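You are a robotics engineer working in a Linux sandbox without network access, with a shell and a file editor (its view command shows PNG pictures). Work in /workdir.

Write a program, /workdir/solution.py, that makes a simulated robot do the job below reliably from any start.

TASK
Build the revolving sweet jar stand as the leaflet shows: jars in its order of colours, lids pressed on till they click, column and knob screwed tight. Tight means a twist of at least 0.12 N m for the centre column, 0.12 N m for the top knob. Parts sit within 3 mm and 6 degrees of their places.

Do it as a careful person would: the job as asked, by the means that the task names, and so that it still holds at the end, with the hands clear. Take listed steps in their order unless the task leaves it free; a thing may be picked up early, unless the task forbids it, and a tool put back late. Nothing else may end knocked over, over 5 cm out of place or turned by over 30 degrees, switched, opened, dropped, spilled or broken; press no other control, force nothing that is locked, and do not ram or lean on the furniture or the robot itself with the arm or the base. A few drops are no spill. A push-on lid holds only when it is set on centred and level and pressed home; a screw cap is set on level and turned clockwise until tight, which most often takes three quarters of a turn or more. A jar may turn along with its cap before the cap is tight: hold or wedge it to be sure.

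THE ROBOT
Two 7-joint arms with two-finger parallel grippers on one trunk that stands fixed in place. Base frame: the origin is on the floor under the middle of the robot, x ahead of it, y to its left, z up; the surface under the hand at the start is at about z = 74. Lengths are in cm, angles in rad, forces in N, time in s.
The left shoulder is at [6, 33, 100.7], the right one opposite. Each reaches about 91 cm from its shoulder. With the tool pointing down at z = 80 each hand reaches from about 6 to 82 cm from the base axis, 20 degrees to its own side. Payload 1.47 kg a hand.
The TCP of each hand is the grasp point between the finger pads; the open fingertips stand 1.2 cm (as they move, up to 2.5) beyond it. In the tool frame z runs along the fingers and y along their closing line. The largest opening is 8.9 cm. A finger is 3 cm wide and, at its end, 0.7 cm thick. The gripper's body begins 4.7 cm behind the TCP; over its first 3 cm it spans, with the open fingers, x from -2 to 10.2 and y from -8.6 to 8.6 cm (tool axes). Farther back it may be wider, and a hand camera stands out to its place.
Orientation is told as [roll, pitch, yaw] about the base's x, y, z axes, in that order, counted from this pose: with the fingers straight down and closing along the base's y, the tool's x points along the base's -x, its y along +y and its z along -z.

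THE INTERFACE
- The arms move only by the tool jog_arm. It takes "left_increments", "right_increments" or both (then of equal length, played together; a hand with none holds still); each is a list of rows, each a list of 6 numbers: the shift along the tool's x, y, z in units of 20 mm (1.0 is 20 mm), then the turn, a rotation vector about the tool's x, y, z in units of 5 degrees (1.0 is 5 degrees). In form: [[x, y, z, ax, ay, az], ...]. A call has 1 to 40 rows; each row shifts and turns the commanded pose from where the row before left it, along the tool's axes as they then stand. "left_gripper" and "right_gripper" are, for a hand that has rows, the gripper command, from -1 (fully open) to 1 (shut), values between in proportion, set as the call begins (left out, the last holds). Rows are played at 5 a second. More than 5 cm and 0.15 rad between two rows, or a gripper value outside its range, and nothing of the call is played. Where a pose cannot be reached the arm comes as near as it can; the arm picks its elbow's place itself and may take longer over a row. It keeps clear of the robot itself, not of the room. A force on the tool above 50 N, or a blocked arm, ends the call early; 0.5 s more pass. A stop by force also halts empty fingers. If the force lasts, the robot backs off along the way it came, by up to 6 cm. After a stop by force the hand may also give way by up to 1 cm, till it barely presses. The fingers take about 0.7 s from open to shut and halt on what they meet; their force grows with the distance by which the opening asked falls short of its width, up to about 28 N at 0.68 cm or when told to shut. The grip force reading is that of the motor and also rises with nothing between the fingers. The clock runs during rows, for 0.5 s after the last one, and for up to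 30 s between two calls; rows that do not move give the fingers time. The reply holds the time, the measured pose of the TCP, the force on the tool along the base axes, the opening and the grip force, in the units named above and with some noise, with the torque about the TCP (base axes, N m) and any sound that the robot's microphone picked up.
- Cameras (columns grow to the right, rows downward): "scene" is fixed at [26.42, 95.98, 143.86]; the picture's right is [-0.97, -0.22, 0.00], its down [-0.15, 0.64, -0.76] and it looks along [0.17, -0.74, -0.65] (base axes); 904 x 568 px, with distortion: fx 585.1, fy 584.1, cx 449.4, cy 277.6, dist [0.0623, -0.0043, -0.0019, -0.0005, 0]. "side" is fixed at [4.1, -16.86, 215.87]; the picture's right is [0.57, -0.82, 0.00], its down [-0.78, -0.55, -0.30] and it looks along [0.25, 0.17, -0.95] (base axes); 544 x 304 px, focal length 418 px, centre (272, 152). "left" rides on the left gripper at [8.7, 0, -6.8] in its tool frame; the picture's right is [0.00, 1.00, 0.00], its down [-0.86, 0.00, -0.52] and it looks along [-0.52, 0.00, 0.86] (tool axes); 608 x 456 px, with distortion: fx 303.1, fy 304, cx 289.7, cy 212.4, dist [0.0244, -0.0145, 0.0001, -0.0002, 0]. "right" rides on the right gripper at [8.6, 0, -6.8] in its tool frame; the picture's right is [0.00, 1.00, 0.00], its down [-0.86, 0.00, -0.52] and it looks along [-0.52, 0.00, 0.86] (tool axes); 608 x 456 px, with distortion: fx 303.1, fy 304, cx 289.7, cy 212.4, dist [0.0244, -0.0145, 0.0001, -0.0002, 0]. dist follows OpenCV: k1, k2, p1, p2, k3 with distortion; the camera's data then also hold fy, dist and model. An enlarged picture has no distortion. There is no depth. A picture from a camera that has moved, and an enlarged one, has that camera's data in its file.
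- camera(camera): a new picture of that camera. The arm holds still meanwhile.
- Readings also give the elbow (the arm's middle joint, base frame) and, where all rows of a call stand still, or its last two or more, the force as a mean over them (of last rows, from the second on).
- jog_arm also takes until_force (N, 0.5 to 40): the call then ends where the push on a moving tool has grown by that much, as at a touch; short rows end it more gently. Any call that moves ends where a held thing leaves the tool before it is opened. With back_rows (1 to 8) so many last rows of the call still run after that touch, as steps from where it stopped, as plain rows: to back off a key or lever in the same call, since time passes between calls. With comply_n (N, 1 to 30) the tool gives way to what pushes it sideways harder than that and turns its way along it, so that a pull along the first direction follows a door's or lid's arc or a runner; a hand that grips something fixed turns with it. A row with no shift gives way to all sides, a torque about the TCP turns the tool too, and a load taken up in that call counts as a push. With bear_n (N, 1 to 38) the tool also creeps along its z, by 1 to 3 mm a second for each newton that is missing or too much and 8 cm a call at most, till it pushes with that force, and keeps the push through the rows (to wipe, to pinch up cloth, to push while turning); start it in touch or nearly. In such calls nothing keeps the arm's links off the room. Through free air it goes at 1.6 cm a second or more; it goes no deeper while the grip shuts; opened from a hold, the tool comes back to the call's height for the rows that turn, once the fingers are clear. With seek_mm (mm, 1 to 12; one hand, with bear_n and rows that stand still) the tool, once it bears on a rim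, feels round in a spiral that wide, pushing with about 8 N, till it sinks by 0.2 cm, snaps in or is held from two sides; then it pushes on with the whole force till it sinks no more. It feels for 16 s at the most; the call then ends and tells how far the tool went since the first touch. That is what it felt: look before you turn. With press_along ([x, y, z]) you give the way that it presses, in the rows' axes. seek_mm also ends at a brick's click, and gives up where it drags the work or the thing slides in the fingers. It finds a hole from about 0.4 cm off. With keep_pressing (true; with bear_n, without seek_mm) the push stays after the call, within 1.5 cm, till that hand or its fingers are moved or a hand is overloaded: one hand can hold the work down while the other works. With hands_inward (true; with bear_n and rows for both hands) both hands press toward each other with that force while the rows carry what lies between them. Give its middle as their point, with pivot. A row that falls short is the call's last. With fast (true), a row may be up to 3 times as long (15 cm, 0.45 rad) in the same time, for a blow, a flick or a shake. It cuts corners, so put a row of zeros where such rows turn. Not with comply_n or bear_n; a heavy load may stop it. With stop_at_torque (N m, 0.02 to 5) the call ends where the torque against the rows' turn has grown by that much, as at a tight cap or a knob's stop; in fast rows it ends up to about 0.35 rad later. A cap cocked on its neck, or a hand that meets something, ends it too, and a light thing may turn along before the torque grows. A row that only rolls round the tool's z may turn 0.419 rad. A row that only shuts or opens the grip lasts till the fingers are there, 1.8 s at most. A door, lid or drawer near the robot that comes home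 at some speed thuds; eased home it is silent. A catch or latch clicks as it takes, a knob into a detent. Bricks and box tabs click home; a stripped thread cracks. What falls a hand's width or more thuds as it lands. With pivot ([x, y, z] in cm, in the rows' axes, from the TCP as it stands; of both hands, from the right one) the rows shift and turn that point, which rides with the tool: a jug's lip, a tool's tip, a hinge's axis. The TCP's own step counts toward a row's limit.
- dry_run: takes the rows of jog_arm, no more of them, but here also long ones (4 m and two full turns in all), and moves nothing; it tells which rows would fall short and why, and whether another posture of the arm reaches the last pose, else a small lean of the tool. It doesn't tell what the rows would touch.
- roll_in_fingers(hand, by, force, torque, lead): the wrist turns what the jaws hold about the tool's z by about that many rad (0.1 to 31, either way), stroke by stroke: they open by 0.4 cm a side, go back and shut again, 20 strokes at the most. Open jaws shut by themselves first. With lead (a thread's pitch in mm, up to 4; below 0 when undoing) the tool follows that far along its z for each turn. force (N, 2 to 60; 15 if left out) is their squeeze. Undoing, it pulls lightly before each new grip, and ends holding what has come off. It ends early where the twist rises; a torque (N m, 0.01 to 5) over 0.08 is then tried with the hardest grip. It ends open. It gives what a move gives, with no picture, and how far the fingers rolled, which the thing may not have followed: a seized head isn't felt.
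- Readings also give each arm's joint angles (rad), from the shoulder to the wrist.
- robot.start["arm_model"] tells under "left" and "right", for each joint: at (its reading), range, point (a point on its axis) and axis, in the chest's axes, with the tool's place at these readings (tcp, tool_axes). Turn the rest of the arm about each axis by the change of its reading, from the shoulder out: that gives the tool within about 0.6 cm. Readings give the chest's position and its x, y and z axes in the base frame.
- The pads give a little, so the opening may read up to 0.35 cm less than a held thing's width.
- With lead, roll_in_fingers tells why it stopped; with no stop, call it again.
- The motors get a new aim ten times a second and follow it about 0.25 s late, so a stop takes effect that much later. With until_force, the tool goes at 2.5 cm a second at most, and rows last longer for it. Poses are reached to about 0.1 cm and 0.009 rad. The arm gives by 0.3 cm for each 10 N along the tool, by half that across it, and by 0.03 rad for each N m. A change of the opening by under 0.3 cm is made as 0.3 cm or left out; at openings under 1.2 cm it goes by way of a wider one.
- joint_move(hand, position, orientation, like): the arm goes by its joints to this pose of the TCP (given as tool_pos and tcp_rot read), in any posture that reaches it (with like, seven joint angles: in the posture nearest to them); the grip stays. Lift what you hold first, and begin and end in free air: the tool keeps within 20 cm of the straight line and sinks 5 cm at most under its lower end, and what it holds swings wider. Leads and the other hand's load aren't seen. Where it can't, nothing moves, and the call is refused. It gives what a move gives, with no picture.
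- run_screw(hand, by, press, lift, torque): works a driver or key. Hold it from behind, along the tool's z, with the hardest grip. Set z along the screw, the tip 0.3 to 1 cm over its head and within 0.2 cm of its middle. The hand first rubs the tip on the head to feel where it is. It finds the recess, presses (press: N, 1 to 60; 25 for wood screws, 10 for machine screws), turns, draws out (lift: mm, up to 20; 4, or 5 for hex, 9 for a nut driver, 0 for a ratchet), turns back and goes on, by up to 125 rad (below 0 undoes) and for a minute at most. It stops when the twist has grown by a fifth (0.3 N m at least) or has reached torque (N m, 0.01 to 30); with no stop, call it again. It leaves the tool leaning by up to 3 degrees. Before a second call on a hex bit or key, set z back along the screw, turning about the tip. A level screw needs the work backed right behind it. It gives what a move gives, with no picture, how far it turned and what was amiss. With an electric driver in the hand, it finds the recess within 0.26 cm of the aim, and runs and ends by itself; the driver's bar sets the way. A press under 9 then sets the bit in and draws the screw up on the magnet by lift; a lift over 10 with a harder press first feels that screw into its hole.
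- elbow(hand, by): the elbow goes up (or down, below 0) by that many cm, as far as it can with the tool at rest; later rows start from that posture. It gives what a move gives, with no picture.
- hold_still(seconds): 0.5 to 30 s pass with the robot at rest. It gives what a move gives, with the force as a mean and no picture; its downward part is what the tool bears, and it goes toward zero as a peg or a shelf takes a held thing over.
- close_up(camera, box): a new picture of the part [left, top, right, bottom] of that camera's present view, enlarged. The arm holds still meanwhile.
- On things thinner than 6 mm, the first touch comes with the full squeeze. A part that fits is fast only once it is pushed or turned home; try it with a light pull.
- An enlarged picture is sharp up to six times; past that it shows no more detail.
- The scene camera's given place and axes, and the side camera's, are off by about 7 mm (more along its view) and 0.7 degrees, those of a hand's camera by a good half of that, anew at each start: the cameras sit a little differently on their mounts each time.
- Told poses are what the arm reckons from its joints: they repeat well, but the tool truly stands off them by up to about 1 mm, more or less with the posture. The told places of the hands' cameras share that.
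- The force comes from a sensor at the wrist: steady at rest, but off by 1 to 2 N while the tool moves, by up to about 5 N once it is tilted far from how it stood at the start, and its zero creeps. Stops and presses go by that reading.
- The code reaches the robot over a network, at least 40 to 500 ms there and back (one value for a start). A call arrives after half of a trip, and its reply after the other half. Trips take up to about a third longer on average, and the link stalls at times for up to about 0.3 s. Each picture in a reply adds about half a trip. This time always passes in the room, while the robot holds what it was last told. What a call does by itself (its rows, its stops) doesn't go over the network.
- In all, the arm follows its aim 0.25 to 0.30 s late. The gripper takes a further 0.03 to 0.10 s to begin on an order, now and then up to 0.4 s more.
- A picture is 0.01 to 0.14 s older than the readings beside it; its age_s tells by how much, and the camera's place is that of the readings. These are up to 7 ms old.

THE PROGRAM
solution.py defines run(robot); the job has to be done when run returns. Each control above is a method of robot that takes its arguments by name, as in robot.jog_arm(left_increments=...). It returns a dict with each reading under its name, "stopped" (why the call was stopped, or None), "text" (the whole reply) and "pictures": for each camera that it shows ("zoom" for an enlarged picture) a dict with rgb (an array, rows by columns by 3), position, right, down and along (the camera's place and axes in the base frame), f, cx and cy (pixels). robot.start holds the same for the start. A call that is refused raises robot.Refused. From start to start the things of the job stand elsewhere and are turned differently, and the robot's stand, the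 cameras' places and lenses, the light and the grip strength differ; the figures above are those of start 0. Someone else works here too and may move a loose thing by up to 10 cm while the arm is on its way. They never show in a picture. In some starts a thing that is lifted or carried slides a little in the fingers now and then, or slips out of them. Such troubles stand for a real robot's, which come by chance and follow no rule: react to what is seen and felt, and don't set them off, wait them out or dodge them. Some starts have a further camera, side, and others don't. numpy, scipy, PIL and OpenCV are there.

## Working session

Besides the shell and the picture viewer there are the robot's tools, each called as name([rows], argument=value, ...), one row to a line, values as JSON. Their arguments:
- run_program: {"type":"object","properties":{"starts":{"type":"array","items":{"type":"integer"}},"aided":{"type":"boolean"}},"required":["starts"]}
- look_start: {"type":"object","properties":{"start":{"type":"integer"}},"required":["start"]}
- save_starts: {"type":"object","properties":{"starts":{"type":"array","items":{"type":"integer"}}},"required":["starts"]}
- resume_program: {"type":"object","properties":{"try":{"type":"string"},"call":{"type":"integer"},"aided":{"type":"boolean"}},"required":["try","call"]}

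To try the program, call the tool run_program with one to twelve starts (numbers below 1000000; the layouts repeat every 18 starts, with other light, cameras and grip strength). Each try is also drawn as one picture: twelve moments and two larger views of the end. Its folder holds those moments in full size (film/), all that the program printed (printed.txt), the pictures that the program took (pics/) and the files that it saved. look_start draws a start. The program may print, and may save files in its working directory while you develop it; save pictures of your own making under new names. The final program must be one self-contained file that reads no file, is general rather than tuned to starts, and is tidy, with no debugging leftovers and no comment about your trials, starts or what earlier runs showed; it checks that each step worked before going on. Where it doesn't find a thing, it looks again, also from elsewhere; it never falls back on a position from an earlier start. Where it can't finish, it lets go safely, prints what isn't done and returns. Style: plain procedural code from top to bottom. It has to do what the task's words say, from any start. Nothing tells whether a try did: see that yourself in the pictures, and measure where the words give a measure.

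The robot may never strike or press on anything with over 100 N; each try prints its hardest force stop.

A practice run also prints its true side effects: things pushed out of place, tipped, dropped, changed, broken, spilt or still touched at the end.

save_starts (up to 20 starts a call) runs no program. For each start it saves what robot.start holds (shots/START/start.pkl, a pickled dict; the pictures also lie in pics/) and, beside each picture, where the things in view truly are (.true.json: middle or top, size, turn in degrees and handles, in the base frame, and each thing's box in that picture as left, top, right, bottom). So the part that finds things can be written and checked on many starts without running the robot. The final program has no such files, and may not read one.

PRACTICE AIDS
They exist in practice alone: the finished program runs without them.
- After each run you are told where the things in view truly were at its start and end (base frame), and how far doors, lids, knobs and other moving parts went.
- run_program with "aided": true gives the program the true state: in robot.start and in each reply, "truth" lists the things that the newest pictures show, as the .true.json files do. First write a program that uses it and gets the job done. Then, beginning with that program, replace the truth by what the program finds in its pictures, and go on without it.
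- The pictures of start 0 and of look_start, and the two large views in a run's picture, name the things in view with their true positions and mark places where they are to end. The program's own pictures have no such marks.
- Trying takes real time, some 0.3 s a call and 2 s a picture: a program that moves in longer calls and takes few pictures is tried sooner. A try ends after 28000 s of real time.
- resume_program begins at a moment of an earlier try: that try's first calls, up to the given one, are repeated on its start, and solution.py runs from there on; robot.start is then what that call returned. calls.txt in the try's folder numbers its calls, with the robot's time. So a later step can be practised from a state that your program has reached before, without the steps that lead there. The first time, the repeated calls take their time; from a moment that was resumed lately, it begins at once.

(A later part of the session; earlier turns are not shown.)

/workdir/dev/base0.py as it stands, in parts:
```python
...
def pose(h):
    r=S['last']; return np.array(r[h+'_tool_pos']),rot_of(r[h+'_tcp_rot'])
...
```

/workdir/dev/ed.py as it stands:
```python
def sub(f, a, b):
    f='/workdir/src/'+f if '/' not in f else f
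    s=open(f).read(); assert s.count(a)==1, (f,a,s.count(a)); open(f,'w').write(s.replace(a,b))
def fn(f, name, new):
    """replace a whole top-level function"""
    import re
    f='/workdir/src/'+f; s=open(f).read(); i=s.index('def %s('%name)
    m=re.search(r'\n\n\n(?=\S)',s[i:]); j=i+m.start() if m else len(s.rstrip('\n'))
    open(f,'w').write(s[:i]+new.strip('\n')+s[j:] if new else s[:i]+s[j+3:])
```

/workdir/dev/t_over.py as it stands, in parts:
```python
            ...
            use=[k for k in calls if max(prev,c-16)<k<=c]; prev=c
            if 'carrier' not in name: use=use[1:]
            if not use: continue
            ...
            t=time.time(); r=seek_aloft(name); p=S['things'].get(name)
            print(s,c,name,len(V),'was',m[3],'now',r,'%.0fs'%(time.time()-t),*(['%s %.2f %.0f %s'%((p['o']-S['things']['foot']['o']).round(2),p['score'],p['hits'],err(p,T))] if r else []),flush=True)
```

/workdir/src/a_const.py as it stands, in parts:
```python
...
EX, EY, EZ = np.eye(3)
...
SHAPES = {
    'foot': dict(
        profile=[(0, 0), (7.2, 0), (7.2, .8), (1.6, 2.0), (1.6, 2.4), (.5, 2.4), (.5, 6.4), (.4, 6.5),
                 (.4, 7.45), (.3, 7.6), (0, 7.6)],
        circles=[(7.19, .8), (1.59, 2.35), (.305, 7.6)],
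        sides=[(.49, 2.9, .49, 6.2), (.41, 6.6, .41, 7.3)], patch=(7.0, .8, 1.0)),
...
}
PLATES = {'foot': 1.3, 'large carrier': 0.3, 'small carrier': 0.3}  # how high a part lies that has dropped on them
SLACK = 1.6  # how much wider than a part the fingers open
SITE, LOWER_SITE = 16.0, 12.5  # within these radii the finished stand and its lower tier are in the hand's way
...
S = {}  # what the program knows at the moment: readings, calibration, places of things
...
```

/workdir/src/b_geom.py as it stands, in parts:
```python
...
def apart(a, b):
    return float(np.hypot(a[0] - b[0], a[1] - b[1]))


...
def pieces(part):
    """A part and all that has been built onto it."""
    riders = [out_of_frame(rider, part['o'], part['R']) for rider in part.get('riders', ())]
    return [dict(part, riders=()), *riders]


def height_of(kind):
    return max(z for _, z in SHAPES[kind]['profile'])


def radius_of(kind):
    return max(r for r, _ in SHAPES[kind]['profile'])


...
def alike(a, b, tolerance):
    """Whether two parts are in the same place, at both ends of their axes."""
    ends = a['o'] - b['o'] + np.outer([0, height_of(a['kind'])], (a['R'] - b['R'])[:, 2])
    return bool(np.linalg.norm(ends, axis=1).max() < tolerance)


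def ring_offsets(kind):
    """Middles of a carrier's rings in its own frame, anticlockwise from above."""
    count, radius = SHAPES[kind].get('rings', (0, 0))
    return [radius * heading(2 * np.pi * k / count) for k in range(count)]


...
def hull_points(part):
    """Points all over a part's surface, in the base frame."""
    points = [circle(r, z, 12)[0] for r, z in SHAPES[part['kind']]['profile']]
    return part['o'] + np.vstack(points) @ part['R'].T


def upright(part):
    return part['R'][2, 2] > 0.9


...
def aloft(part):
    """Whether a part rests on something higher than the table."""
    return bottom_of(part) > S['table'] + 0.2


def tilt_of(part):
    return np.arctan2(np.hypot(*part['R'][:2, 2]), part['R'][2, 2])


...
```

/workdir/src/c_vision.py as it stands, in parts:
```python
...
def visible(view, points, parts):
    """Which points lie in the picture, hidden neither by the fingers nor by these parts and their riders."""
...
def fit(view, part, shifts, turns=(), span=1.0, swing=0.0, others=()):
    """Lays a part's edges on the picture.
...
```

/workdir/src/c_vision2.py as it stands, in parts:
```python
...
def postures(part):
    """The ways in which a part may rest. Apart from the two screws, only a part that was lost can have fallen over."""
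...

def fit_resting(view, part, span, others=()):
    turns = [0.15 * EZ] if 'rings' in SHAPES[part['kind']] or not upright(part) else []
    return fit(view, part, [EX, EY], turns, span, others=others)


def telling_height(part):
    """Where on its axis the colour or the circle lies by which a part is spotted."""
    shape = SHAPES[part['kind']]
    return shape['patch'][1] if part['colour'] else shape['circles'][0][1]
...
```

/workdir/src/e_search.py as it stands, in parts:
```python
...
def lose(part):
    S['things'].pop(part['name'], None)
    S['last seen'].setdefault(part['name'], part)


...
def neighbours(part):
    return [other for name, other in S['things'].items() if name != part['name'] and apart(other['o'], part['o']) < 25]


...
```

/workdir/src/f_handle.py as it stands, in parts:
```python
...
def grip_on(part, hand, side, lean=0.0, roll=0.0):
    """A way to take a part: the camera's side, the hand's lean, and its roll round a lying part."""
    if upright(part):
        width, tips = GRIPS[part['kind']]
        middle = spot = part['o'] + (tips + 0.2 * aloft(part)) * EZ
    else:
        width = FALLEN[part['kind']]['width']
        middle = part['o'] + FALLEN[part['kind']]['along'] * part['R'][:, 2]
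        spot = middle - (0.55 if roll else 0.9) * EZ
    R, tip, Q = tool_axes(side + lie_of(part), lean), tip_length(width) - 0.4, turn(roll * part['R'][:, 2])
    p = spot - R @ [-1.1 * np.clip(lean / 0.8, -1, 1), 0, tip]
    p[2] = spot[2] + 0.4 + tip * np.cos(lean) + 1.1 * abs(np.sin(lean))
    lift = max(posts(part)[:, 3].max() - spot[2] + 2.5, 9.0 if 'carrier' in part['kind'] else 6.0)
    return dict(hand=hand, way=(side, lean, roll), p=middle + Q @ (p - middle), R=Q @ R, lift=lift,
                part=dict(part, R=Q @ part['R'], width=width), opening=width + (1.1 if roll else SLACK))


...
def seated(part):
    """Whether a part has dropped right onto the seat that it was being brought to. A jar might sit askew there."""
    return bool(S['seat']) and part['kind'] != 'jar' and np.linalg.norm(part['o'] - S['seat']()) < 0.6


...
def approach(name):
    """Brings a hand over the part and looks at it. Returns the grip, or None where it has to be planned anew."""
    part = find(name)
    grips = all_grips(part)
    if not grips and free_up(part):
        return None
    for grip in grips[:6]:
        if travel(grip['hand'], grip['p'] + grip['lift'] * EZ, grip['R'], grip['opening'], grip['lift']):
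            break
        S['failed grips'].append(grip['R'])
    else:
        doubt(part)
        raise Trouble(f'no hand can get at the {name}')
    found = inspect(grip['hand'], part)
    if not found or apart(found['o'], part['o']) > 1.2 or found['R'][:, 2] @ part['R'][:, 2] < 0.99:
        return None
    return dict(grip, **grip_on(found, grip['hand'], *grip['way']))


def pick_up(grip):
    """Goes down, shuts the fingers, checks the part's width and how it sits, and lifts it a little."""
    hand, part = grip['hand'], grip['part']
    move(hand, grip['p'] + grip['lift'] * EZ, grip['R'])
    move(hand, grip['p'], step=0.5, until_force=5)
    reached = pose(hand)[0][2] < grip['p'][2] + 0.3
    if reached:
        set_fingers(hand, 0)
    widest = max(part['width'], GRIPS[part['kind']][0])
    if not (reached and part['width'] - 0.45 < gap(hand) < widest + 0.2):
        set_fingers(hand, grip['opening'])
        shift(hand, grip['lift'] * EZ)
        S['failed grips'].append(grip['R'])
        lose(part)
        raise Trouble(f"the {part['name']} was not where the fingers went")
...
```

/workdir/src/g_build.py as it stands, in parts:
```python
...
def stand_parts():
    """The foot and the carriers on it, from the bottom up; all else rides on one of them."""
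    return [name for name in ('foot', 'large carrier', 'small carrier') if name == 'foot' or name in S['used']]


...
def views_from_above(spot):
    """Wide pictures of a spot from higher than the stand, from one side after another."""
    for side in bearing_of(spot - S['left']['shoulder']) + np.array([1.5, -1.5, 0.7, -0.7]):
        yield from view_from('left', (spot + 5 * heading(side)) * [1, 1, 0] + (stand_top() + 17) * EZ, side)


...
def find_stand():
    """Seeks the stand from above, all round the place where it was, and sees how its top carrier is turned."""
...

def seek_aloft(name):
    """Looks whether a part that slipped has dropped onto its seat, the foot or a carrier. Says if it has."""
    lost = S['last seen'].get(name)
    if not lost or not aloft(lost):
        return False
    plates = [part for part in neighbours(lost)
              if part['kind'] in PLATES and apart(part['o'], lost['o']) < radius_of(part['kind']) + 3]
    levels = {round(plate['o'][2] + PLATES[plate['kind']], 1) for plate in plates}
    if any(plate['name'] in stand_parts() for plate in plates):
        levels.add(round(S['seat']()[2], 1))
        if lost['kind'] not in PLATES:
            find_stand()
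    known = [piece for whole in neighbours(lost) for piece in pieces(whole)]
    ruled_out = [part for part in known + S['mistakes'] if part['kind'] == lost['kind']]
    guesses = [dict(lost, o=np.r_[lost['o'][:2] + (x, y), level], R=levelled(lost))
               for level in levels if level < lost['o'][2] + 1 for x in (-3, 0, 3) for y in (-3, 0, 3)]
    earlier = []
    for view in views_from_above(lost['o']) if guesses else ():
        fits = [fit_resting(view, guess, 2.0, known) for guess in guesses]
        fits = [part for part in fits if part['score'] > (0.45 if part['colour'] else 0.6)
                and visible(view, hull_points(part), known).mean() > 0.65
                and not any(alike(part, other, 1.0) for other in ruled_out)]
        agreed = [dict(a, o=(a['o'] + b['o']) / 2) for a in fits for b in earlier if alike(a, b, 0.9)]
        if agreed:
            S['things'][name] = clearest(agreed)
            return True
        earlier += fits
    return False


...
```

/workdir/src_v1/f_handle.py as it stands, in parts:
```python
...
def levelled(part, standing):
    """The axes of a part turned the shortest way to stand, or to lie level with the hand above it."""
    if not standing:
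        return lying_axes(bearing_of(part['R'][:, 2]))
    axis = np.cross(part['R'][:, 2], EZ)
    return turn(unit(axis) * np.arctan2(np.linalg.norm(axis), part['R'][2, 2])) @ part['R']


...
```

run_program(starts=[0,1,3,4,6,7,8], aided=true)

```text
start 0: the program ran to its end; ended at 208 s after 108 calls; force stops 0; side effects: none; picture: runs/032_start0/film.png
truly, at the start (base frame, cm): jar stand foot middle [46.5, 16.5, 77.8], turned -102.0 degrees; thrust bearing middle [66.9, 23.0, 74.5], turned -74.0 degrees; large jar carrier middle [47.5, 39.1, 75.5], turned -96.0 degrees; red sweet jar middle [50.2, 61.9, 77.1], turned 146.0 degrees; yellow sweet jar middle [42.4, -10.6, 77.1], turned -84.0 degrees; green sweet jar middle [41.3, 55.4, 77.1], turned 166.0 degrees; purple sweet jar middle [30.4, -32.6, 77.1], turned 35.0 degrees; thrust bearing middle [44.5, 2.7, 74.5], turned 79.0 degrees; small jar carrier middle [56.5, -10.9, 75.5], turned 96.0 degrees; orange sweet jar middle [30.7, 37.8, 77.1], turned -112.0 degrees; blue sweet jar middle [53.7, -29.5, 77.1], turned -105.0 degrees; white sweet jar middle [30.1, -12.9, 77.1], turned -152.0 degrees; centre column middle [58.3, 21.0, 80.3], turned -90.0 degrees; top knob middle [60.6, 13.3, 75.3], turned -28.0 degrees; jar lid middle [66.2, 32.1, 75.3], turned -67.0 degrees; jar lid middle [32.5, 21.7, 75.3], turned 115.0 degrees
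truly, at the end (base frame, cm): jar stand foot middle [46.5, 16.5, 77.8], turned -102.0 degrees; thrust bearing middle [66.9, 23.0, 74.5], turned -74.0 degrees; large jar carrier middle [47.5, 39.1, 75.5], turned -97.0 degrees; red sweet jar middle [51.9, 34.3, 77.1], turned 93.0 degrees; yellow sweet jar middle [42.4, -10.6, 77.1], turned -84.0 degrees; green sweet jar middle [40.1, 54.3, 77.1], turned -178.0 degrees; purple sweet jar middle [30.4, -32.6, 77.1], turned 35.0 degrees; thrust bearing middle [44.5, 2.7, 74.5], turned 79.0 degrees; small jar carrier middle [56.5, -10.9, 75.5], turned 96.0 degrees; orange sweet jar middle [30.7, 37.8, 77.1], turned -112.0 degrees; blue sweet jar middle [53.7, -29.5, 77.1], turned -105.0 degrees; white sweet jar middle [30.1, -12.9, 77.1], turned -152.0 degrees; centre column middle [58.3, 21.0, 80.3], turned -90.0 degrees; top knob middle [60.6, 13.3, 75.3], turned -28.0 degrees; jar lid middle [66.2, 32.1, 75.3], turned -67.0 degrees; jar lid middle [32.5, 21.7, 75.3], turned 115.0 degrees
retaken green jar
Trouble: the red jar was not found
Not done: r, d, r, d, r, d, r

start 1: the program ran to its end; ended at 154 s after 63 calls; force stops 0; side effects: none; picture: runs/032_start1/film.png
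truly, at the start (base frame, cm): jar stand foot middle [40.1, 21.6, 77.8], turned -93.0 degrees; thrust bearing middle [64.7, 35.5, 74.5], turned 47.0 degrees; large jar carrier middle [43.8, 46.4, 75.5], turned -89.0 degrees; red sweet jar middle [26.0, 75.2, 77.1], turned 38.0 degrees; yellow sweet jar middle [28.0, -5.1, 77.1], turned -88.0 degrees; green sweet jar middle [28.1, 49.2, 77.1], turned -69.0 degrees; purple sweet jar middle [44.7, -17.0, 77.1], turned 156.0 degrees; thrust bearing middle [55.7, -13.2, 74.5], turned 59.0 degrees; small jar carrier middle [46.2, -0.5, 75.5], turned -86.0 degrees; orange sweet jar middle [36.8, 61.8, 77.1], turned -47.0 degrees; blue sweet jar middle [31.1, -21.4, 77.1], turned -91.0 degrees; white sweet jar middle [45.0, -26.9, 77.1], turned 75.0 degrees; centre column middle [55.1, 21.0, 75.6], turned 74.0 degrees; top knob middle [61.4, -5.5, 75.3], turned 26.0 degrees; jar lid middle [65.1, 63.3, 75.3], turned 121.0 degrees; jar lid middle [26.4, 39.6, 75.3], turned 20.0 degrees
truly, at the end (base frame, cm): jar stand foot middle [40.1, 21.6, 77.8], turned -93.0 degrees; thrust bearing middle [64.7, 35.5, 74.5], turned 47.0 degrees; large jar carrier middle [43.8, 46.4, 75.5], turned -89.0 degrees; red sweet jar middle [26.0, 75.2, 77.1], turned 38.0 degrees; yellow sweet jar middle [28.0, -5.1, 77.1], turned -88.0 degrees; green sweet jar middle [28.1, 49.2, 77.1], turned -69.0 degrees; purple sweet jar middle [44.7, -17.0, 77.1], turned 156.0 degrees; thrust bearing middle [55.7, -13.2, 74.5], turned 59.0 degrees; small jar carrier middle [46.2, -0.5, 75.5], turned -86.0 degrees; orange sweet jar middle [36.8, 61.8, 77.1], turned -47.0 degrees; blue sweet jar middle [31.1, -21.4, 77.1], turned -91.0 degrees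; white sweet jar middle [45.0, -26.9, 77.1], turned 75.0 degrees; centre column middle [55.1, 21.0, 75.6], turned 74.0 degrees; top knob middle [61.4, -5.5, 75.3], turned 26.0 degrees; jar lid middle [65.1, 63.3, 75.3], turned 121.0 degrees; jar lid middle [26.4, 39.6, 75.3], turned 20.0 degrees
Trouble: the lid 1 was not found
Not done: r, d, r, d, r, d, r, d, r

start 3: the program ran to its end; ended at 302 s after 131 calls; force stops 0; side effects: none; picture: runs/032_start3/film.png
truly, at the start (base frame, cm): jar stand foot middle [47.9, 17.0, 77.8], turned -92.0 degrees; thrust bearing middle [71.0, 39.3, 74.5], turned 33.0 degrees; large jar carrier middle [49.2, 40.0, 75.5], turned -90.0 degrees; red sweet jar middle [55.2, 58.2, 77.1], turned 35.0 degrees; yellow sweet jar middle [35.8, -0.6, 77.1], turned -92.0 degrees; green sweet jar middle [43.1, 60.2, 77.1], turned 17.0 degrees; purple sweet jar middle [38.0, -21.2, 77.1], turned 96.0 degrees; thrust bearing middle [66.5, 3.9, 74.5], turned 127.0 degrees; small jar carrier middle [49.6, -0.9, 75.5], turned -88.0 degrees; orange sweet jar middle [34.7, 47.3, 77.1], turned -16.0 degrees; blue sweet jar middle [45.4, -17.6, 77.1], turned -81.0 degrees; white sweet jar middle [47.1, -26.3, 77.1], turned 139.0 degrees; centre column middle [66.8, 29.9, 75.6], turned -149.0 degrees; top knob middle [66.9, 19.0, 75.3], turned -11.0 degrees; jar lid middle [77.6, 48.4, 75.3], turned 106.0 degrees; jar lid middle [34.8, 32.7, 75.3], turned 120.0 degrees
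truly, at the end (base frame, cm): jar stand foot middle [47.9, 17.0, 77.8], turned -92.0 degrees; thrust bearing middle [71.0, 39.3, 74.5], turned 33.0 degrees; large jar carrier middle [49.3, 40.0, 75.5], turned -90.0 degrees; red sweet jar middle [55.2, 58.2, 77.1], turned 35.0 degrees; yellow sweet jar middle [54.2, 44.0, 77.1], turned -110.0 degrees; green sweet jar middle [44.2, 66.0, 77.1], turned 12.0 degrees; purple sweet jar middle [38.0, -21.2, 77.1], turned 96.0 degrees; thrust bearing middle [66.5, 3.9, 74.5], turned 127.0 degrees; small jar carrier middle [49.6, -0.9, 75.5], turned -88.0 degrees; orange sweet jar middle [34.7, 47.3, 77.1], turned -16.0 degrees; blue sweet jar middle [45.4, -17.6, 77.1], turned -81.0 degrees; white sweet jar middle [47.1, -26.3, 77.1], turned 139.0 degrees; centre column middle [66.8, 29.9, 75.6], turned -149.0 degrees; top knob middle [66.9, 19.0, 75.3], turned -11.0 degrees; jar lid middle [77.6, 48.4, 75.3], turned 106.0 degrees; jar lid middle [34.8, 32.7, 75.3], turned 120.0 degrees
retaken lid 1
retaken green jar
Trouble: the yellow jar was not found
Not done: r, d, r, d, r

start 4: the program ran to its end; ended at 236 s after 120 calls; force stops 0; side effects: none; picture: runs/032_start4/film.png
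truly, at the start (base frame, cm): jar stand foot middle [41.1, 25.2, 77.8], turned -56.0 degrees; thrust bearing middle [53.1, 64.5, 74.5], turned -168.0 degrees; large jar carrier middle [43.3, 48.5, 75.5], turned -90.0 degrees; red sweet jar middle [46.3, 63.0, 77.1], turned 28.0 degrees; yellow sweet jar middle [23.9, 10.4, 77.1], turned 28.0 degrees; green sweet jar middle [25.4, 59.0, 77.1], turned -87.0 degrees; purple sweet jar middle [27.5, -15.6, 77.1], turned -33.0 degrees; thrust bearing middle [57.2, 13.8, 74.5], turned 39.0 degrees; small jar carrier middle [41.1, 0.5, 75.5], turned -89.0 degrees; orange sweet jar middle [27.4, 50.5, 77.1], turned -94.0 degrees; blue sweet jar middle [62.1, -5.0, 77.1], turned 57.0 degrees; white sweet jar middle [39.7, -22.5, 77.1], turned 99.0 degrees; centre column middle [59.5, 43.5, 75.6], turned -48.0 degrees; top knob middle [25.9, 30.6, 75.3], turned -59.0 degrees; jar lid middle [64.8, 55.6, 75.3], turned 9.0 degrees; jar lid middle [35.5, 67.6, 75.3], turned 94.0 degrees
truly, at the end (base frame, cm): jar stand foot middle [41.1, 25.2, 77.8], turned -56.0 degrees; thrust bearing middle [53.1, 64.5, 74.5], turned -168.0 degrees; large jar carrier middle [43.3, 48.4, 75.5], turned -90.0 degrees; red sweet jar middle [46.3, 63.0, 77.1], turned 28.0 degrees; yellow sweet jar middle [38.6, 43.6, 77.1], turned -27.0 degrees; green sweet jar middle [58.1, 3.8, 77.1], turned 50.0 degrees; purple sweet jar middle [27.5, -15.6, 77.1], turned -33.0 degrees; thrust bearing middle [57.2, 13.8, 74.5], turned 39.0 degrees; small jar carrier middle [41.1, 0.5, 75.5], turned -90.0 degrees; orange sweet jar middle [27.4, 50.5, 77.1], turned -94.0 degrees; blue sweet jar middle [62.1, -5.0, 77.1], turned 57.0 degrees; white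 sweet jar middle [39.7, -22.5, 77.1], turned 99.0 degrees; centre column middle [59.5, 43.5, 75.6], turned -48.0 degrees; top knob middle [25.9, 30.6, 75.3], turned -59.0 degrees; jar lid middle [64.8, 55.6, 75.3], turned 9.0 degrees; jar lid middle [35.5, 67.6, 75.3], turned 94.0 degrees
retaken green jar
Trouble: the yellow jar was not found
Not done: r, d, r, d, r, d, r

start 6: the program ran to its end; ended at 303 s after 142 calls; force stops 0; side effects: none; picture: runs/032_start6/film.png
truly, at the start (base frame, cm): jar stand foot middle [41.3, 18.5, 77.8], turned 90.0 degrees; thrust bearing middle [45.6, 4.9, 74.5], turned -39.0 degrees; large jar carrier middle [42.4, 37.2, 75.5], turned -91.0 degrees; red sweet jar middle [47.2, 62.0, 77.1], turned 19.0 degrees; yellow sweet jar middle [25.8, -6.5, 77.1], turned -139.0 degrees; green sweet jar middle [35.4, 56.4, 77.1], turned 77.0 degrees; purple sweet jar middle [39.6, -32.9, 77.1], turned -31.0 degrees; thrust bearing middle [53.9, 11.7, 74.5], turned -175.0 degrees; small jar carrier middle [43.9, -11.4, 75.5], turned -2.0 degrees; orange sweet jar middle [26.5, 37.9, 77.1], turned -147.0 degrees; blue sweet jar middle [28.8, -16.2, 77.1], turned -33.0 degrees; white sweet jar middle [53.4, -31.6, 77.1], turned 93.0 degrees; centre column middle [56.9, 21.1, 75.6], turned 169.0 degrees; top knob middle [62.5, 34.1, 75.3], turned -28.0 degrees; jar lid middle [30.5, 66.6, 75.3], turned 178.0 degrees; jar lid middle [27.1, 26.7, 75.3], turned 141.0 degrees
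truly, at the end (base frame, cm): jar stand foot middle [41.3, 18.5, 77.8], turned 90.0 degrees; thrust bearing middle [45.6, 4.9, 74.5], turned -39.0 degrees; large jar carrier middle [42.4, 37.2, 75.5], turned -91.0 degrees; red sweet jar middle [47.2, 62.0, 77.1], turned 19.0 degrees; yellow sweet jar middle [25.8, -6.5, 77.1], turned -139.0 degrees; green sweet jar middle [35.4, 56.4, 77.1], turned 77.0 degrees; purple sweet jar middle [39.6, -32.9, 77.1], turned -31.0 degrees; thrust bearing middle [38.8, -8.5, 74.9], turned -179.0 degrees; small jar carrier middle [43.8, -10.3, 75.5], turned 6.0 degrees; orange sweet jar middle [26.5, 37.9, 77.1], turned -147.0 degrees; blue sweet jar middle [28.8, -16.2, 77.1], turned -33.0 degrees; white sweet jar middle [53.4, -31.6, 77.1], turned 93.0 degrees; centre column middle [56.9, 21.1, 75.6], turned 169.0 degrees; top knob middle [62.5, 34.1, 75.3], turned -28.0 degrees; jar lid middle [30.5, 66.6, 75.3], turned 178.0 degrees; jar lid middle [27.1, 26.7, 75.3], turned 141.0 degrees
Trouble: the bearing 1 slipped out of the fingers
Trouble: the bearing 1 was not where the fingers went
Trouble: the bearing 1 was not where the fingers went
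Trouble: the bearing 1 was not where the fingers went
Trouble: the bearing 1 was not where the fingers went
Trouble: the bearing 1 was not where the fingers went
Not done: r, d, r, d, r, d, r, d, r

start 7: the program ran to its end; ended at 452 s after 219 calls; force stops 0; side effects: none; picture: runs/032_start7/film.png
truly, at the start (base frame, cm): jar stand foot middle [41.8, 12.3, 77.8], turned -68.0 degrees; thrust bearing middle [55.1, 31.4, 74.5], turned 101.0 degrees; large jar carrier middle [41.1, 36.1, 75.5], turned -94.0 degrees; red sweet jar middle [35.6, 59.9, 77.1], turned 137.0 degrees; yellow sweet jar middle [24.5, -7.0, 77.1], turned -62.0 degrees; green sweet jar middle [57.8, 44.4, 77.1], turned -173.0 degrees; purple sweet jar middle [26.6, -23.2, 77.1], turned 162.0 degrees; thrust bearing middle [26.1, 9.5, 74.5], turned 103.0 degrees; small jar carrier middle [41.7, -14.8, 75.5], turned 87.0 degrees; orange sweet jar middle [26.0, 41.2, 77.1], turned 1.0 degrees; blue sweet jar middle [56.9, -27.9, 77.1], turned 154.0 degrees; white sweet jar middle [37.4, -30.6, 77.1], turned -60.0 degrees; centre column middle [60.8, 19.8, 75.6], turned 3.0 degrees; top knob middle [58.2, -14.0, 75.3], turned -114.0 degrees; jar lid middle [44.0, 56.0, 75.3], turned -105.0 degrees; jar lid middle [23.3, 26.4, 75.3], turned -101.0 degrees
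truly, at the end (base frame, cm): jar stand foot middle [41.7, 12.3, 77.8], turned -68.0 degrees; thrust bearing middle [55.1, 31.4, 74.5], turned 101.0 degrees; large jar carrier middle [41.1, 36.1, 75.5], turned -94.0 degrees; red sweet jar middle [35.6, 59.9, 77.1], turned 137.0 degrees; yellow sweet jar middle [24.5, -7.0, 77.1], turned -62.0 degrees; green sweet jar middle [57.8, 44.4, 77.1], turned -173.0 degrees; purple sweet jar middle [26.6, -23.2, 77.1], turned 162.0 degrees; thrust bearing middle [35.4, 7.6, 75.0], turned 82.0 degrees; small jar carrier middle [41.7, -14.8, 75.5], turned 87.0 degrees; orange sweet jar middle [26.0, 41.2, 77.1], turned 1.0 degrees; blue sweet jar middle [56.9, -27.9, 77.1], turned 154.0 degrees; white sweet jar middle [37.4, -30.6, 77.1], turned -60.0 degrees; centre column middle [60.8, 19.8, 75.6], turned 3.0 degrees; top knob middle [58.2, -14.0, 75.3], turned -114.0 degrees; jar lid middle [44.0, 56.0, 75.3], turned -105.0 degrees; jar lid middle [23.3, 26.4, 75.3], turned -101.0 degrees
Trouble: the bearing 1 was not where the fingers went
Trouble: the bearing 1 was not where the fingers went
Trouble: the bearing 1 was not where the fingers went
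Trouble: the bearing 1 was not where the fingers went
Trouble: the bearing 1 was not where the fingers went
Trouble: the bearing 1 was not where the fingers went
Not done: r, d, r, d, r, d, r, d, r

start 8: the program ran to its end; ended at 161 s after 62 calls; force stops 0; side effects: none; picture: runs/032_start8/film.png
truly, at the start (base frame, cm): jar stand foot middle [45.4, 22.5, 77.8], turned -53.0 degrees; thrust bearing middle [70.4, 14.2, 74.5], turned -55.0 degrees; large jar carrier middle [47.7, 51.9, 75.5], turned -98.0 degrees; red sweet jar middle [31.3, 72.5, 77.1], turned 156.0 degrees; yellow sweet jar middle [33.1, 1.9, 77.1], turned 106.0 degrees; green sweet jar middle [31.3, 58.9, 77.1], turned 157.0 degrees; purple sweet jar middle [62.3, 0.9, 77.1], turned 121.0 degrees; thrust bearing middle [64.2, 15.1, 74.5], turned 48.0 degrees; small jar carrier middle [47.6, -4.7, 75.5], turned 90.0 degrees; orange sweet jar middle [30.3, 48.0, 77.1], turned -107.0 degrees; blue sweet jar middle [34.5, -9.5, 77.1], turned -9.0 degrees; white sweet jar middle [40.3, -19.5, 77.1], turned 169.0 degrees; centre column middle [67.0, 28.4, 75.6], turned 92.0 degrees; top knob middle [61.5, 28.3, 75.3], turned 93.0 degrees; jar lid middle [39.4, 68.7, 75.3], turned 77.0 degrees; jar lid middle [32.6, 38.8, 75.3], turned -83.0 degrees
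truly, at the end (base frame, cm): jar stand foot middle [45.4, 22.5, 77.8], turned -53.0 degrees; thrust bearing middle [70.4, 14.2, 74.5], turned -55.0 degrees; large jar carrier middle [47.7, 51.9, 75.5], turned -98.0 degrees; red sweet jar middle [31.3, 72.5, 77.1], turned 156.0 degrees; yellow sweet jar middle [33.1, 1.9, 77.1], turned 106.0 degrees; green sweet jar middle [31.3, 58.9, 77.1], turned 157.0 degrees; purple sweet jar middle [62.3, 0.9, 77.1], turned 121.0 degrees; thrust bearing middle [64.2, 15.1, 74.5], turned 48.0 degrees; small jar carrier middle [47.6, -4.7, 75.5], turned 90.0 degrees; orange sweet jar middle [30.3, 48.0, 77.1], turned -107.0 degrees; blue sweet jar middle [34.5, -9.5, 77.1], turned -9.0 degrees; white sweet jar middle [40.3, -19.5, 77.1], turned 169.0 degrees; centre column middle [67.0, 28.4, 75.6], turned 92.0 degrees; top knob middle [61.5, 28.3, 75.3], turned 93.0 degrees; jar lid middle [39.4, 68.7, 75.3], turned 77.0 degrees; jar lid middle [52.1, -5.4, 76.3], turned -86.0 degrees
Trouble: the lid 2 was not found
Not done: r, d, r, d, r, d, r, d, r
```

```bash
cd /workdir && for s in 0 1 3 4 6 7 8; do echo "== $s"; grep -E "LANDED|ONSTAND" runs/032_start$s/log.txt | sed -E 's/ +/ /g' | cut -c1-150 | head -6; done; python3 - <<'E'
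import cv2,numpy as np,glob
ims=[cv2.imread(sorted(glob.glob(f'runs/032_start{s}/drop*.jpg'))[-1])[20:320,140:440] for s in (0,1,3,4,6,7,8)]
ims.append(0*ims[0]); cv2.imwrite('v/d.jpg',np.vstack([np.hstack(ims[:4]),np.hstack(ims[4:])]))
E
```

```text
== 0
[42|93s] LANDED [('green swe', [4.0, 5.7, 4.3], 0)]
[48|104s] ONSTAND green jar True [4.06 6.26 0.35] score 0.56 hits 128 ERR [ 0.02 0.57 -0.9 ] tilt 0 yaw 167.0
[76|146s] LANDED [('red sweet', [4.6, -4.7, 3.1], 88)]
[85|162s] ONSTAND red jar True [ 4.42 -3.89 0.35] score 0.46 hits 107 ERR [-0.21 0.81 0.3 ] tilt 88 yaw 93.0
[100|190s] ONSTAND red jar False
== 1
[43|106s] LANDED []
[55|127s] ONSTAND lid 1 False
== 3
[43|115s] LANDED []
[49|129s] ONSTAND lid 1 True [4.18 4.25 0.28] score 0.89 hits 109 ERR?
[77|181s] LANDED [('green swe', [-4.2, 4.3, 3.5], 0)]
[83|194s] ONSTAND green jar True [-4.47 4.29 0.28] score 0.66 hits 148 ERR [-0.24 0.03 -0.1 ] tilt 0 yaw 12.0
[111|252s] LANDED [('yellow sw', [5.1, 4.0, 3.1], 88)]
[123|280s] ONSTAND yellow jar False
== 4
[45|101s] LANDED []
[58|122s] ONSTAND green jar False
[84|173s] ONSTAND yellow jar False
[100|197s] LANDED [('yellow sw', [-4.5, -5.0, 3.0], 88)]
[112|218s] ONSTAND yellow jar False
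== 6
[61|136s] LANDED [('thrust be', [-5.3, 2.4, 0.9], 0)]
[67|149s] ONSTAND bearing 1 True [-5.34 2.44 0.25] score 0.82 hits 63 ERR [-0.04 0.01 -0.1 ] tilt 0 yaw -171.0
[81|179s] ONSTAND bearing 1 True [-5.23 3.14 0.25] score 0.78 hits 60 ERR [-0.03 0.01 -0.1 ] tilt 0 yaw -179.0
[94|204s] ONSTAND bearing 1 True [-5.22 3.13 0.25] score 0.75 hits 58 ERR [-0.01 0.01 -0.1 ] tilt 0 yaw -179.0
[107|229s] ONSTAND bearing 1 True [-5.17 3.04 0.25] score 0.84 hits 65 ERR [-0.06 0.01 -0.1 ] tilt 0 yaw -179.0
[120|255s] ONSTAND bearing 1 True [-5.14 3.04 0.25] score 0.76 hits 58 ERR [-0.03 0.01 -0.1 ] tilt 0 yaw -179.0
== 7
[43|105s] LANDED [('thrust be', [-6.2, -4.7, 0.9], 22)]
[55|128s] ONSTAND bearing 1 True [-5.74 -4.35 1.31] score 0.65 hits 50 ERR [0.49 0.33 0.9 ] tilt 22 yaw 82.0
[70|162s] ONSTAND bearing 1 True [0.16 0.15 2.41] score 0.62 hits 40 ERR?
[93|203s] ONSTAND bearing 1 True [ 0.09 -0.25 2.41] score 0.72 hits 47 ERR?
[113|242s] ONSTAND bearing 1 True [-0.07 -0.21 2.41] score 0.70 hits 44 ERR?
[136|290s] ONSTAND bearing 1 True [-6.48 -5.12 1.31] score 0.75 hits 58 ERR [-0.26 -0.44 0.9 ] tilt 22 yaw 82.0
== 8
[42|107s] LANDED [('jar lid', [4.4, -0.6, 2.2], 16)]
[54|133s] ONSTAND lid 2 False
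```

View /workdir/v/d.jpg

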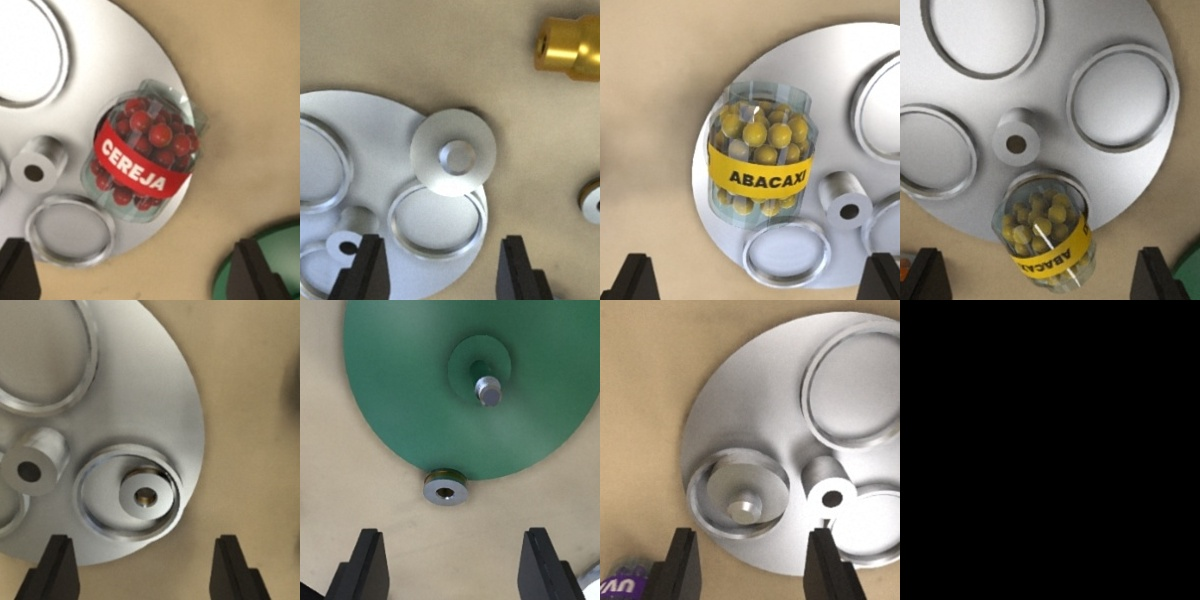

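```bash
cd /workdir && python3 - <<'E'
exec(open('dev/ed.py').read())
fn('g_build.py','seek_aloft','''
def landings(lost, plates):
    """Ways in which a part may have come to rest on these plates, or at the level of its seat."""
    levels = {plate['o'][2] + height for plate in plates for height in PLATES[plate['kind']]}
    if lost['kind'] != 'jar' and any(plate['name'] in stand_parts() for plate in plates):
        levels.add(S['seat']()[2])
    guesses = [dict(lost, o=np.r_[lost['o'][:2] + (x, y), level], R=levelled(lost))
               for level in levels if level < lost['o'][2] + 1 for x in (-3, 0, 3) for y in (-3, 0, 3)]
    if lost['kind'] == 'jar':  # a ring also cradles a jar that has fallen over
        half = height_of('jar') / 2
        cradles = [plate['o'] + plate['R'] @ ring + half * EZ for plate in plates for ring in ring_offsets(plate['kind'])]
        guesses += [dict(lost, o=middle - half * R[:, 2], R=R)
                    for middle in cradles if apart(middle, lost['o']) < 6 for R in postures(lost)[1:]]
    return guesses


def plates_under(part):
    return [other for other in neighbours(part)
            if other['kind'] in PLATES and apart(other['o'], part['o']) < radius_of(other['kind']) + 3]


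def seek_aloft(name):
    """Looks whether a part that slipped has dropped onto its seat, the foot or a carrier. Two views have to agree."""
    lost = S['last seen'].get(name)
    if not lost or not aloft(lost) or not landings(lost, plates_under(lost)):
        return False
    if lost['kind'] not in PLATES and any(plate['name'] in stand_parts() for plate in plates_under(lost)):
        find_stand()
    known = [piece for whole in neighbours(lost) for piece in pieces(whole)]
    ruled_out = [part for part in known + S['mistakes'] if part['kind'] == lost['kind']]
    earlier = []
    for view in views_from_above(lost['o']):
        fits = [fit_resting(view, guess, 2.0, known) for guess in landings(lost, plates_under(lost))]
        fits = [part for part in fits if part['score'] > (0.45 if part['colour'] else 0.6)
                and visible(view, hull_points(part), known).mean() > 0.65
                and not any(alike(part, other, 1.0) for other in ruled_out)]
        pairs = [(a, b) for a in fits for b in earlier if alike(a, b, 0.9)]
        if pairs:
            a, b = max(pairs, key=lambda ab: ab[0]['score'] + ab[1]['score'] - 0.3 * apart(ab[0]['o'], ab[1]['o']))
            S['things'][name] = dict(a, o=(a['o'] + b['o']) / 2)
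            return True
        earlier += fits
    return False
''')
sub('a_const.py','''PLATES = {'foot': 1.3, 'large carrier': 0.3, 'small carrier': 0.3}  # how high a part lies that has dropped on them
''','''# Broad parts, and how high another part lies that has dropped on them.
PLATES = {'foot': (0.5, 1.3), 'large carrier': (0.3, 1.0), 'small carrier': (0.3, 1.0)}
''')
fn('c_vision2.py','fit_resting','''
def fit_resting(view, part, span, others=()):
    """Fits a part that keeps its height. One that stands on something else than the table may lean."""
    turns = [0.15 * EZ] if 'rings' in SHAPES[part['kind']] or not upright(part) else []
    if aloft(part) and upright(part) and not part['colour']:
        turns += [0.2 * EX, 0.2 * EY]
    return fit(view, part, [EX, EY], turns, span, others=others)
''')
sub('f_handle.py','''    reached = pose(hand)[0][2] < grip['p'][2] + 0.3
''','''    reached = pose(hand)[0][2] < grip['p'][2] + (0.8 if aloft(part) else 0.3)
''')
sub('f_handle.py','''        S['failed grips'].append(grip['R'])
        lose(part)
''','''        S['failed grips'].append(grip['R'])
        (doubt if seated(part) else lose)(part)
''')
sub('f_handle.py',"part['o'] + (tips + 0.2 * aloft(part)) * EZ","part['o'] + (tips + 0.2 * aloft(part)) * part['R'][:, 2]")
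sub('dev/t_over.py',"if 'carrier' not in name: use=use[1:]","if 'carrier' not in name and (sys.argv[1]=='031' or s=='7'): use=use[1:]")
sub('dev/t_over.py',"(p['o']-S['things']['foot']['o']).round(2),p['score']","np.r_[p['o']-S['things']['foot']['o'],np.degrees(tilt_of(p))].round(1),p['score']")
E
(OMP_NUM_THREADS=1 python3 dev/t_over.py 031 0 1 2 3 4 5 7 8 > /tmp/a.txt 2>&1 & OMP_NUM_THREADS=1 python3 dev/t_over.py 032 0 1 3 4 6 7 8 > /tmp/b.txt 2>&1; wait); cat /tmp/a.txt /tmp/b.txt | sed -E 's/ +/ /g' | cut -c1-110
```

```text
0 67 bearing 1 4 was False now True 3s [-0.2 -5.6 2.8 80.5] 1.00 77 ?
1 129 red jar 2 was True now True 7s [4.3 3.8 1.3 0. ] 0.54 107 [-0.04 -0.73 -2.3 ]
1 196 yellow jar 2 was True now True 8s [-4.7 4.4 1.3 0. ] 0.54 104 [-0.25 0.11 -2.3 ]
1 260 green jar 2 was True now True 8s [-6.8 -2.6 3.7 0. ] 0.56 134 [-0.36 -0.22 -0.8 ]
1 324 purple jar 2 was True now True 8s [ 4.2 -4. 3.7 0. ] 0.51 121 [-0.02 0.27 -0.1 ]
1 454 lid 7 4 was False now False 5s
2 314 purple jar 2 was True now True 8s [ 4.8 -4.6 1.3 0. ] 0.51 100 [ 0.01 -0.75 -2.45]
2 421 lid 2 3 was True now True 5s [-4.8 3.7 9.3 2.7] 0.85 104 ?
2 474 lid 3 4 was False now False 6s
3 177 green jar 2 was True now True 8s [-5. -3.9 3.7 0. ] 0.58 138 [-0.12 0.13 -0.04]
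3 241 purple jar 2 was True now True 10s [ 4.3 -7.2 4.1 0. ] 0.55 131 [ 0.12 0.23 -0.49]
4 190 purple jar 2 was True now True 8s [ 4. -5.2 1.3 0. ] 0.48 94 [-0.29 -0.7 -2.48]
4 274 lid 5 2 was True now True 3s [4.4 4.2 9.2 3.1] 0.78 97 ?
4 327 lid 2 2 was True now True 3s [-4.2 4.3 9.2 3.9] 0.89 109 ?
4 374 lid 6 2 was True now True 3s [-4.3 -4.4 9.3 4.4] 0.70 87 ?
5 259 lid 2 2 was True now True 3s [4.6 3.9 9.2 2.6] 0.82 101 ?
5 309 lid 1 3 was True now False 4s
5 342 lid 1 4 was True now True 5s [-4.6 -5.2 9.3 16. ] 0.62 76 ?
5 369 lid 1 4 was False now True 5s [-4.7 -5.3 9.3 28.9] 0.62 80 ?
7 346 bearing 2 2 was True now True 2s [ 0. 0. 14. 8.3] 0.71 45 [-0.1 -0.1 0.06]
7 391 small carrier 4 was False now False 22s
8 441 orange jar 4 was False now False 20s
0 48 green jar 2 was True now True 4s [ 4.9 28.2 1. 0. ] 0.56 127 [-0. 0.08 -0.25]
0 85 red jar 3 was True now False 6s
0 100 red jar 4 was False now True 4s [ 2.4 17.7 3.1 90. ] 0.51 95 [-0.02 0.06 -0.05]
1 55 lid 1 4 was False now True 2s [ 13.6 -24.8 0.3 13.5] 0.68 84 ?
3 49 lid 1 2 was True now True 1s [ 5.5 27.3 0.3 1.5] 0.89 109 ?
3 83 green jar 2 was True now True 4s [-3.1 27.5 0.7 0. ] 0.66 148 [-0.25 0.13 0.27]
3 123 yellow jar 4 was False now True 6s [ 3.5 28.3 3.1 90. ] 0.52 97 [-0.01 0.13 0.02]
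4 58 green jar 4 was False now False 8s
4 112 yellow jar 4 was False now True 4s [-0.8 20.8 3.1 90. ] 0.45 95 [-0.11 -0.01 0.06]
6 67 bearing 1 2 was True now True 1s [ -2.7 -27.5 0.3 0.7] 0.83 64 [-0.01 0.03 -0.05]
6 81 bearing 1 2 was True now True 1s [ -2.8 -26.9 0.7 16.1] 0.80 62 [-0.25 -0.24 0.29]
6 94 bearing 1 2 was True now True 1s [ -2.8 -27.1 0.7 4.9] 0.76 59 [-0.18 -0.21 0.3 ]
6 107 bearing 1 2 was True now True 1s [ -2.8 -27.2 0.7 5.3] 0.82 63 [-0.24 -0.21 0.3 ]
6 120 bearing 1 2 was True now True 1s [ -2.7 -27.1 0.7 16.9] 0.78 60 [-0.26 -0.3 0.3 ]
6 133 bearing 1 2 was True now True 1s [ -2.8 -27.2 0.7 5.1] 0.77 59 [-0.21 -0.26 0.31]
7 55 bearing 1 3 was True now True 2s [-6.3 -4.6 0.5 7.7] 0.76 58 [-0.06 0.06 0.08]
7 70 bearing 1 3 was True now True 2s [-6.3 -4.6 0.5 8.2] 0.75 58 [-0.05 0.02 0.1 ]
7 93 bearing 1 4 was True now True 2s [-6.3 -4.6 0.5 9.3] 0.60 47 [-0.06 0.04 0.08]
7 113 bearing 1 3 was True now True 2s [-6.3 -4.7 0.5 7.6] 0.77 60 [-0.05 0.03 0.08]
7 136 bearing 1 4 was True now True 2s [-6.3 -4.6 0.5 7.7] 0.81 62 [-0.06 0.05 0.08]
7 151 bearing 1 3 was True now True 2s [-6.3 -4.6 0.5 9.2] 0.67 52 [-0.06 0. 0.1 ]
7 171 bearing 1 3 was True now True 2s [-6.3 -4.7 0.5 8.3] 0.76 58 [0.03 0.03 0.08]
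7 194 bearing 1 4 was True now True 2s [-6.3 -4.7 0.5 8.6] 0.73 56 [0.03 0.01 0.1 ]
7 209 bearing 1 3 was True now True 2s [-6.3 -4.7 0.5 8.6] 0.70 54 [0.03 0. 0.1 ]
8 54 lid 2 4 was False now True 2s [ 7.3 -27.4 0.3 11.5] 0.69 85 [ 0.26 0.31 -0.62]
```

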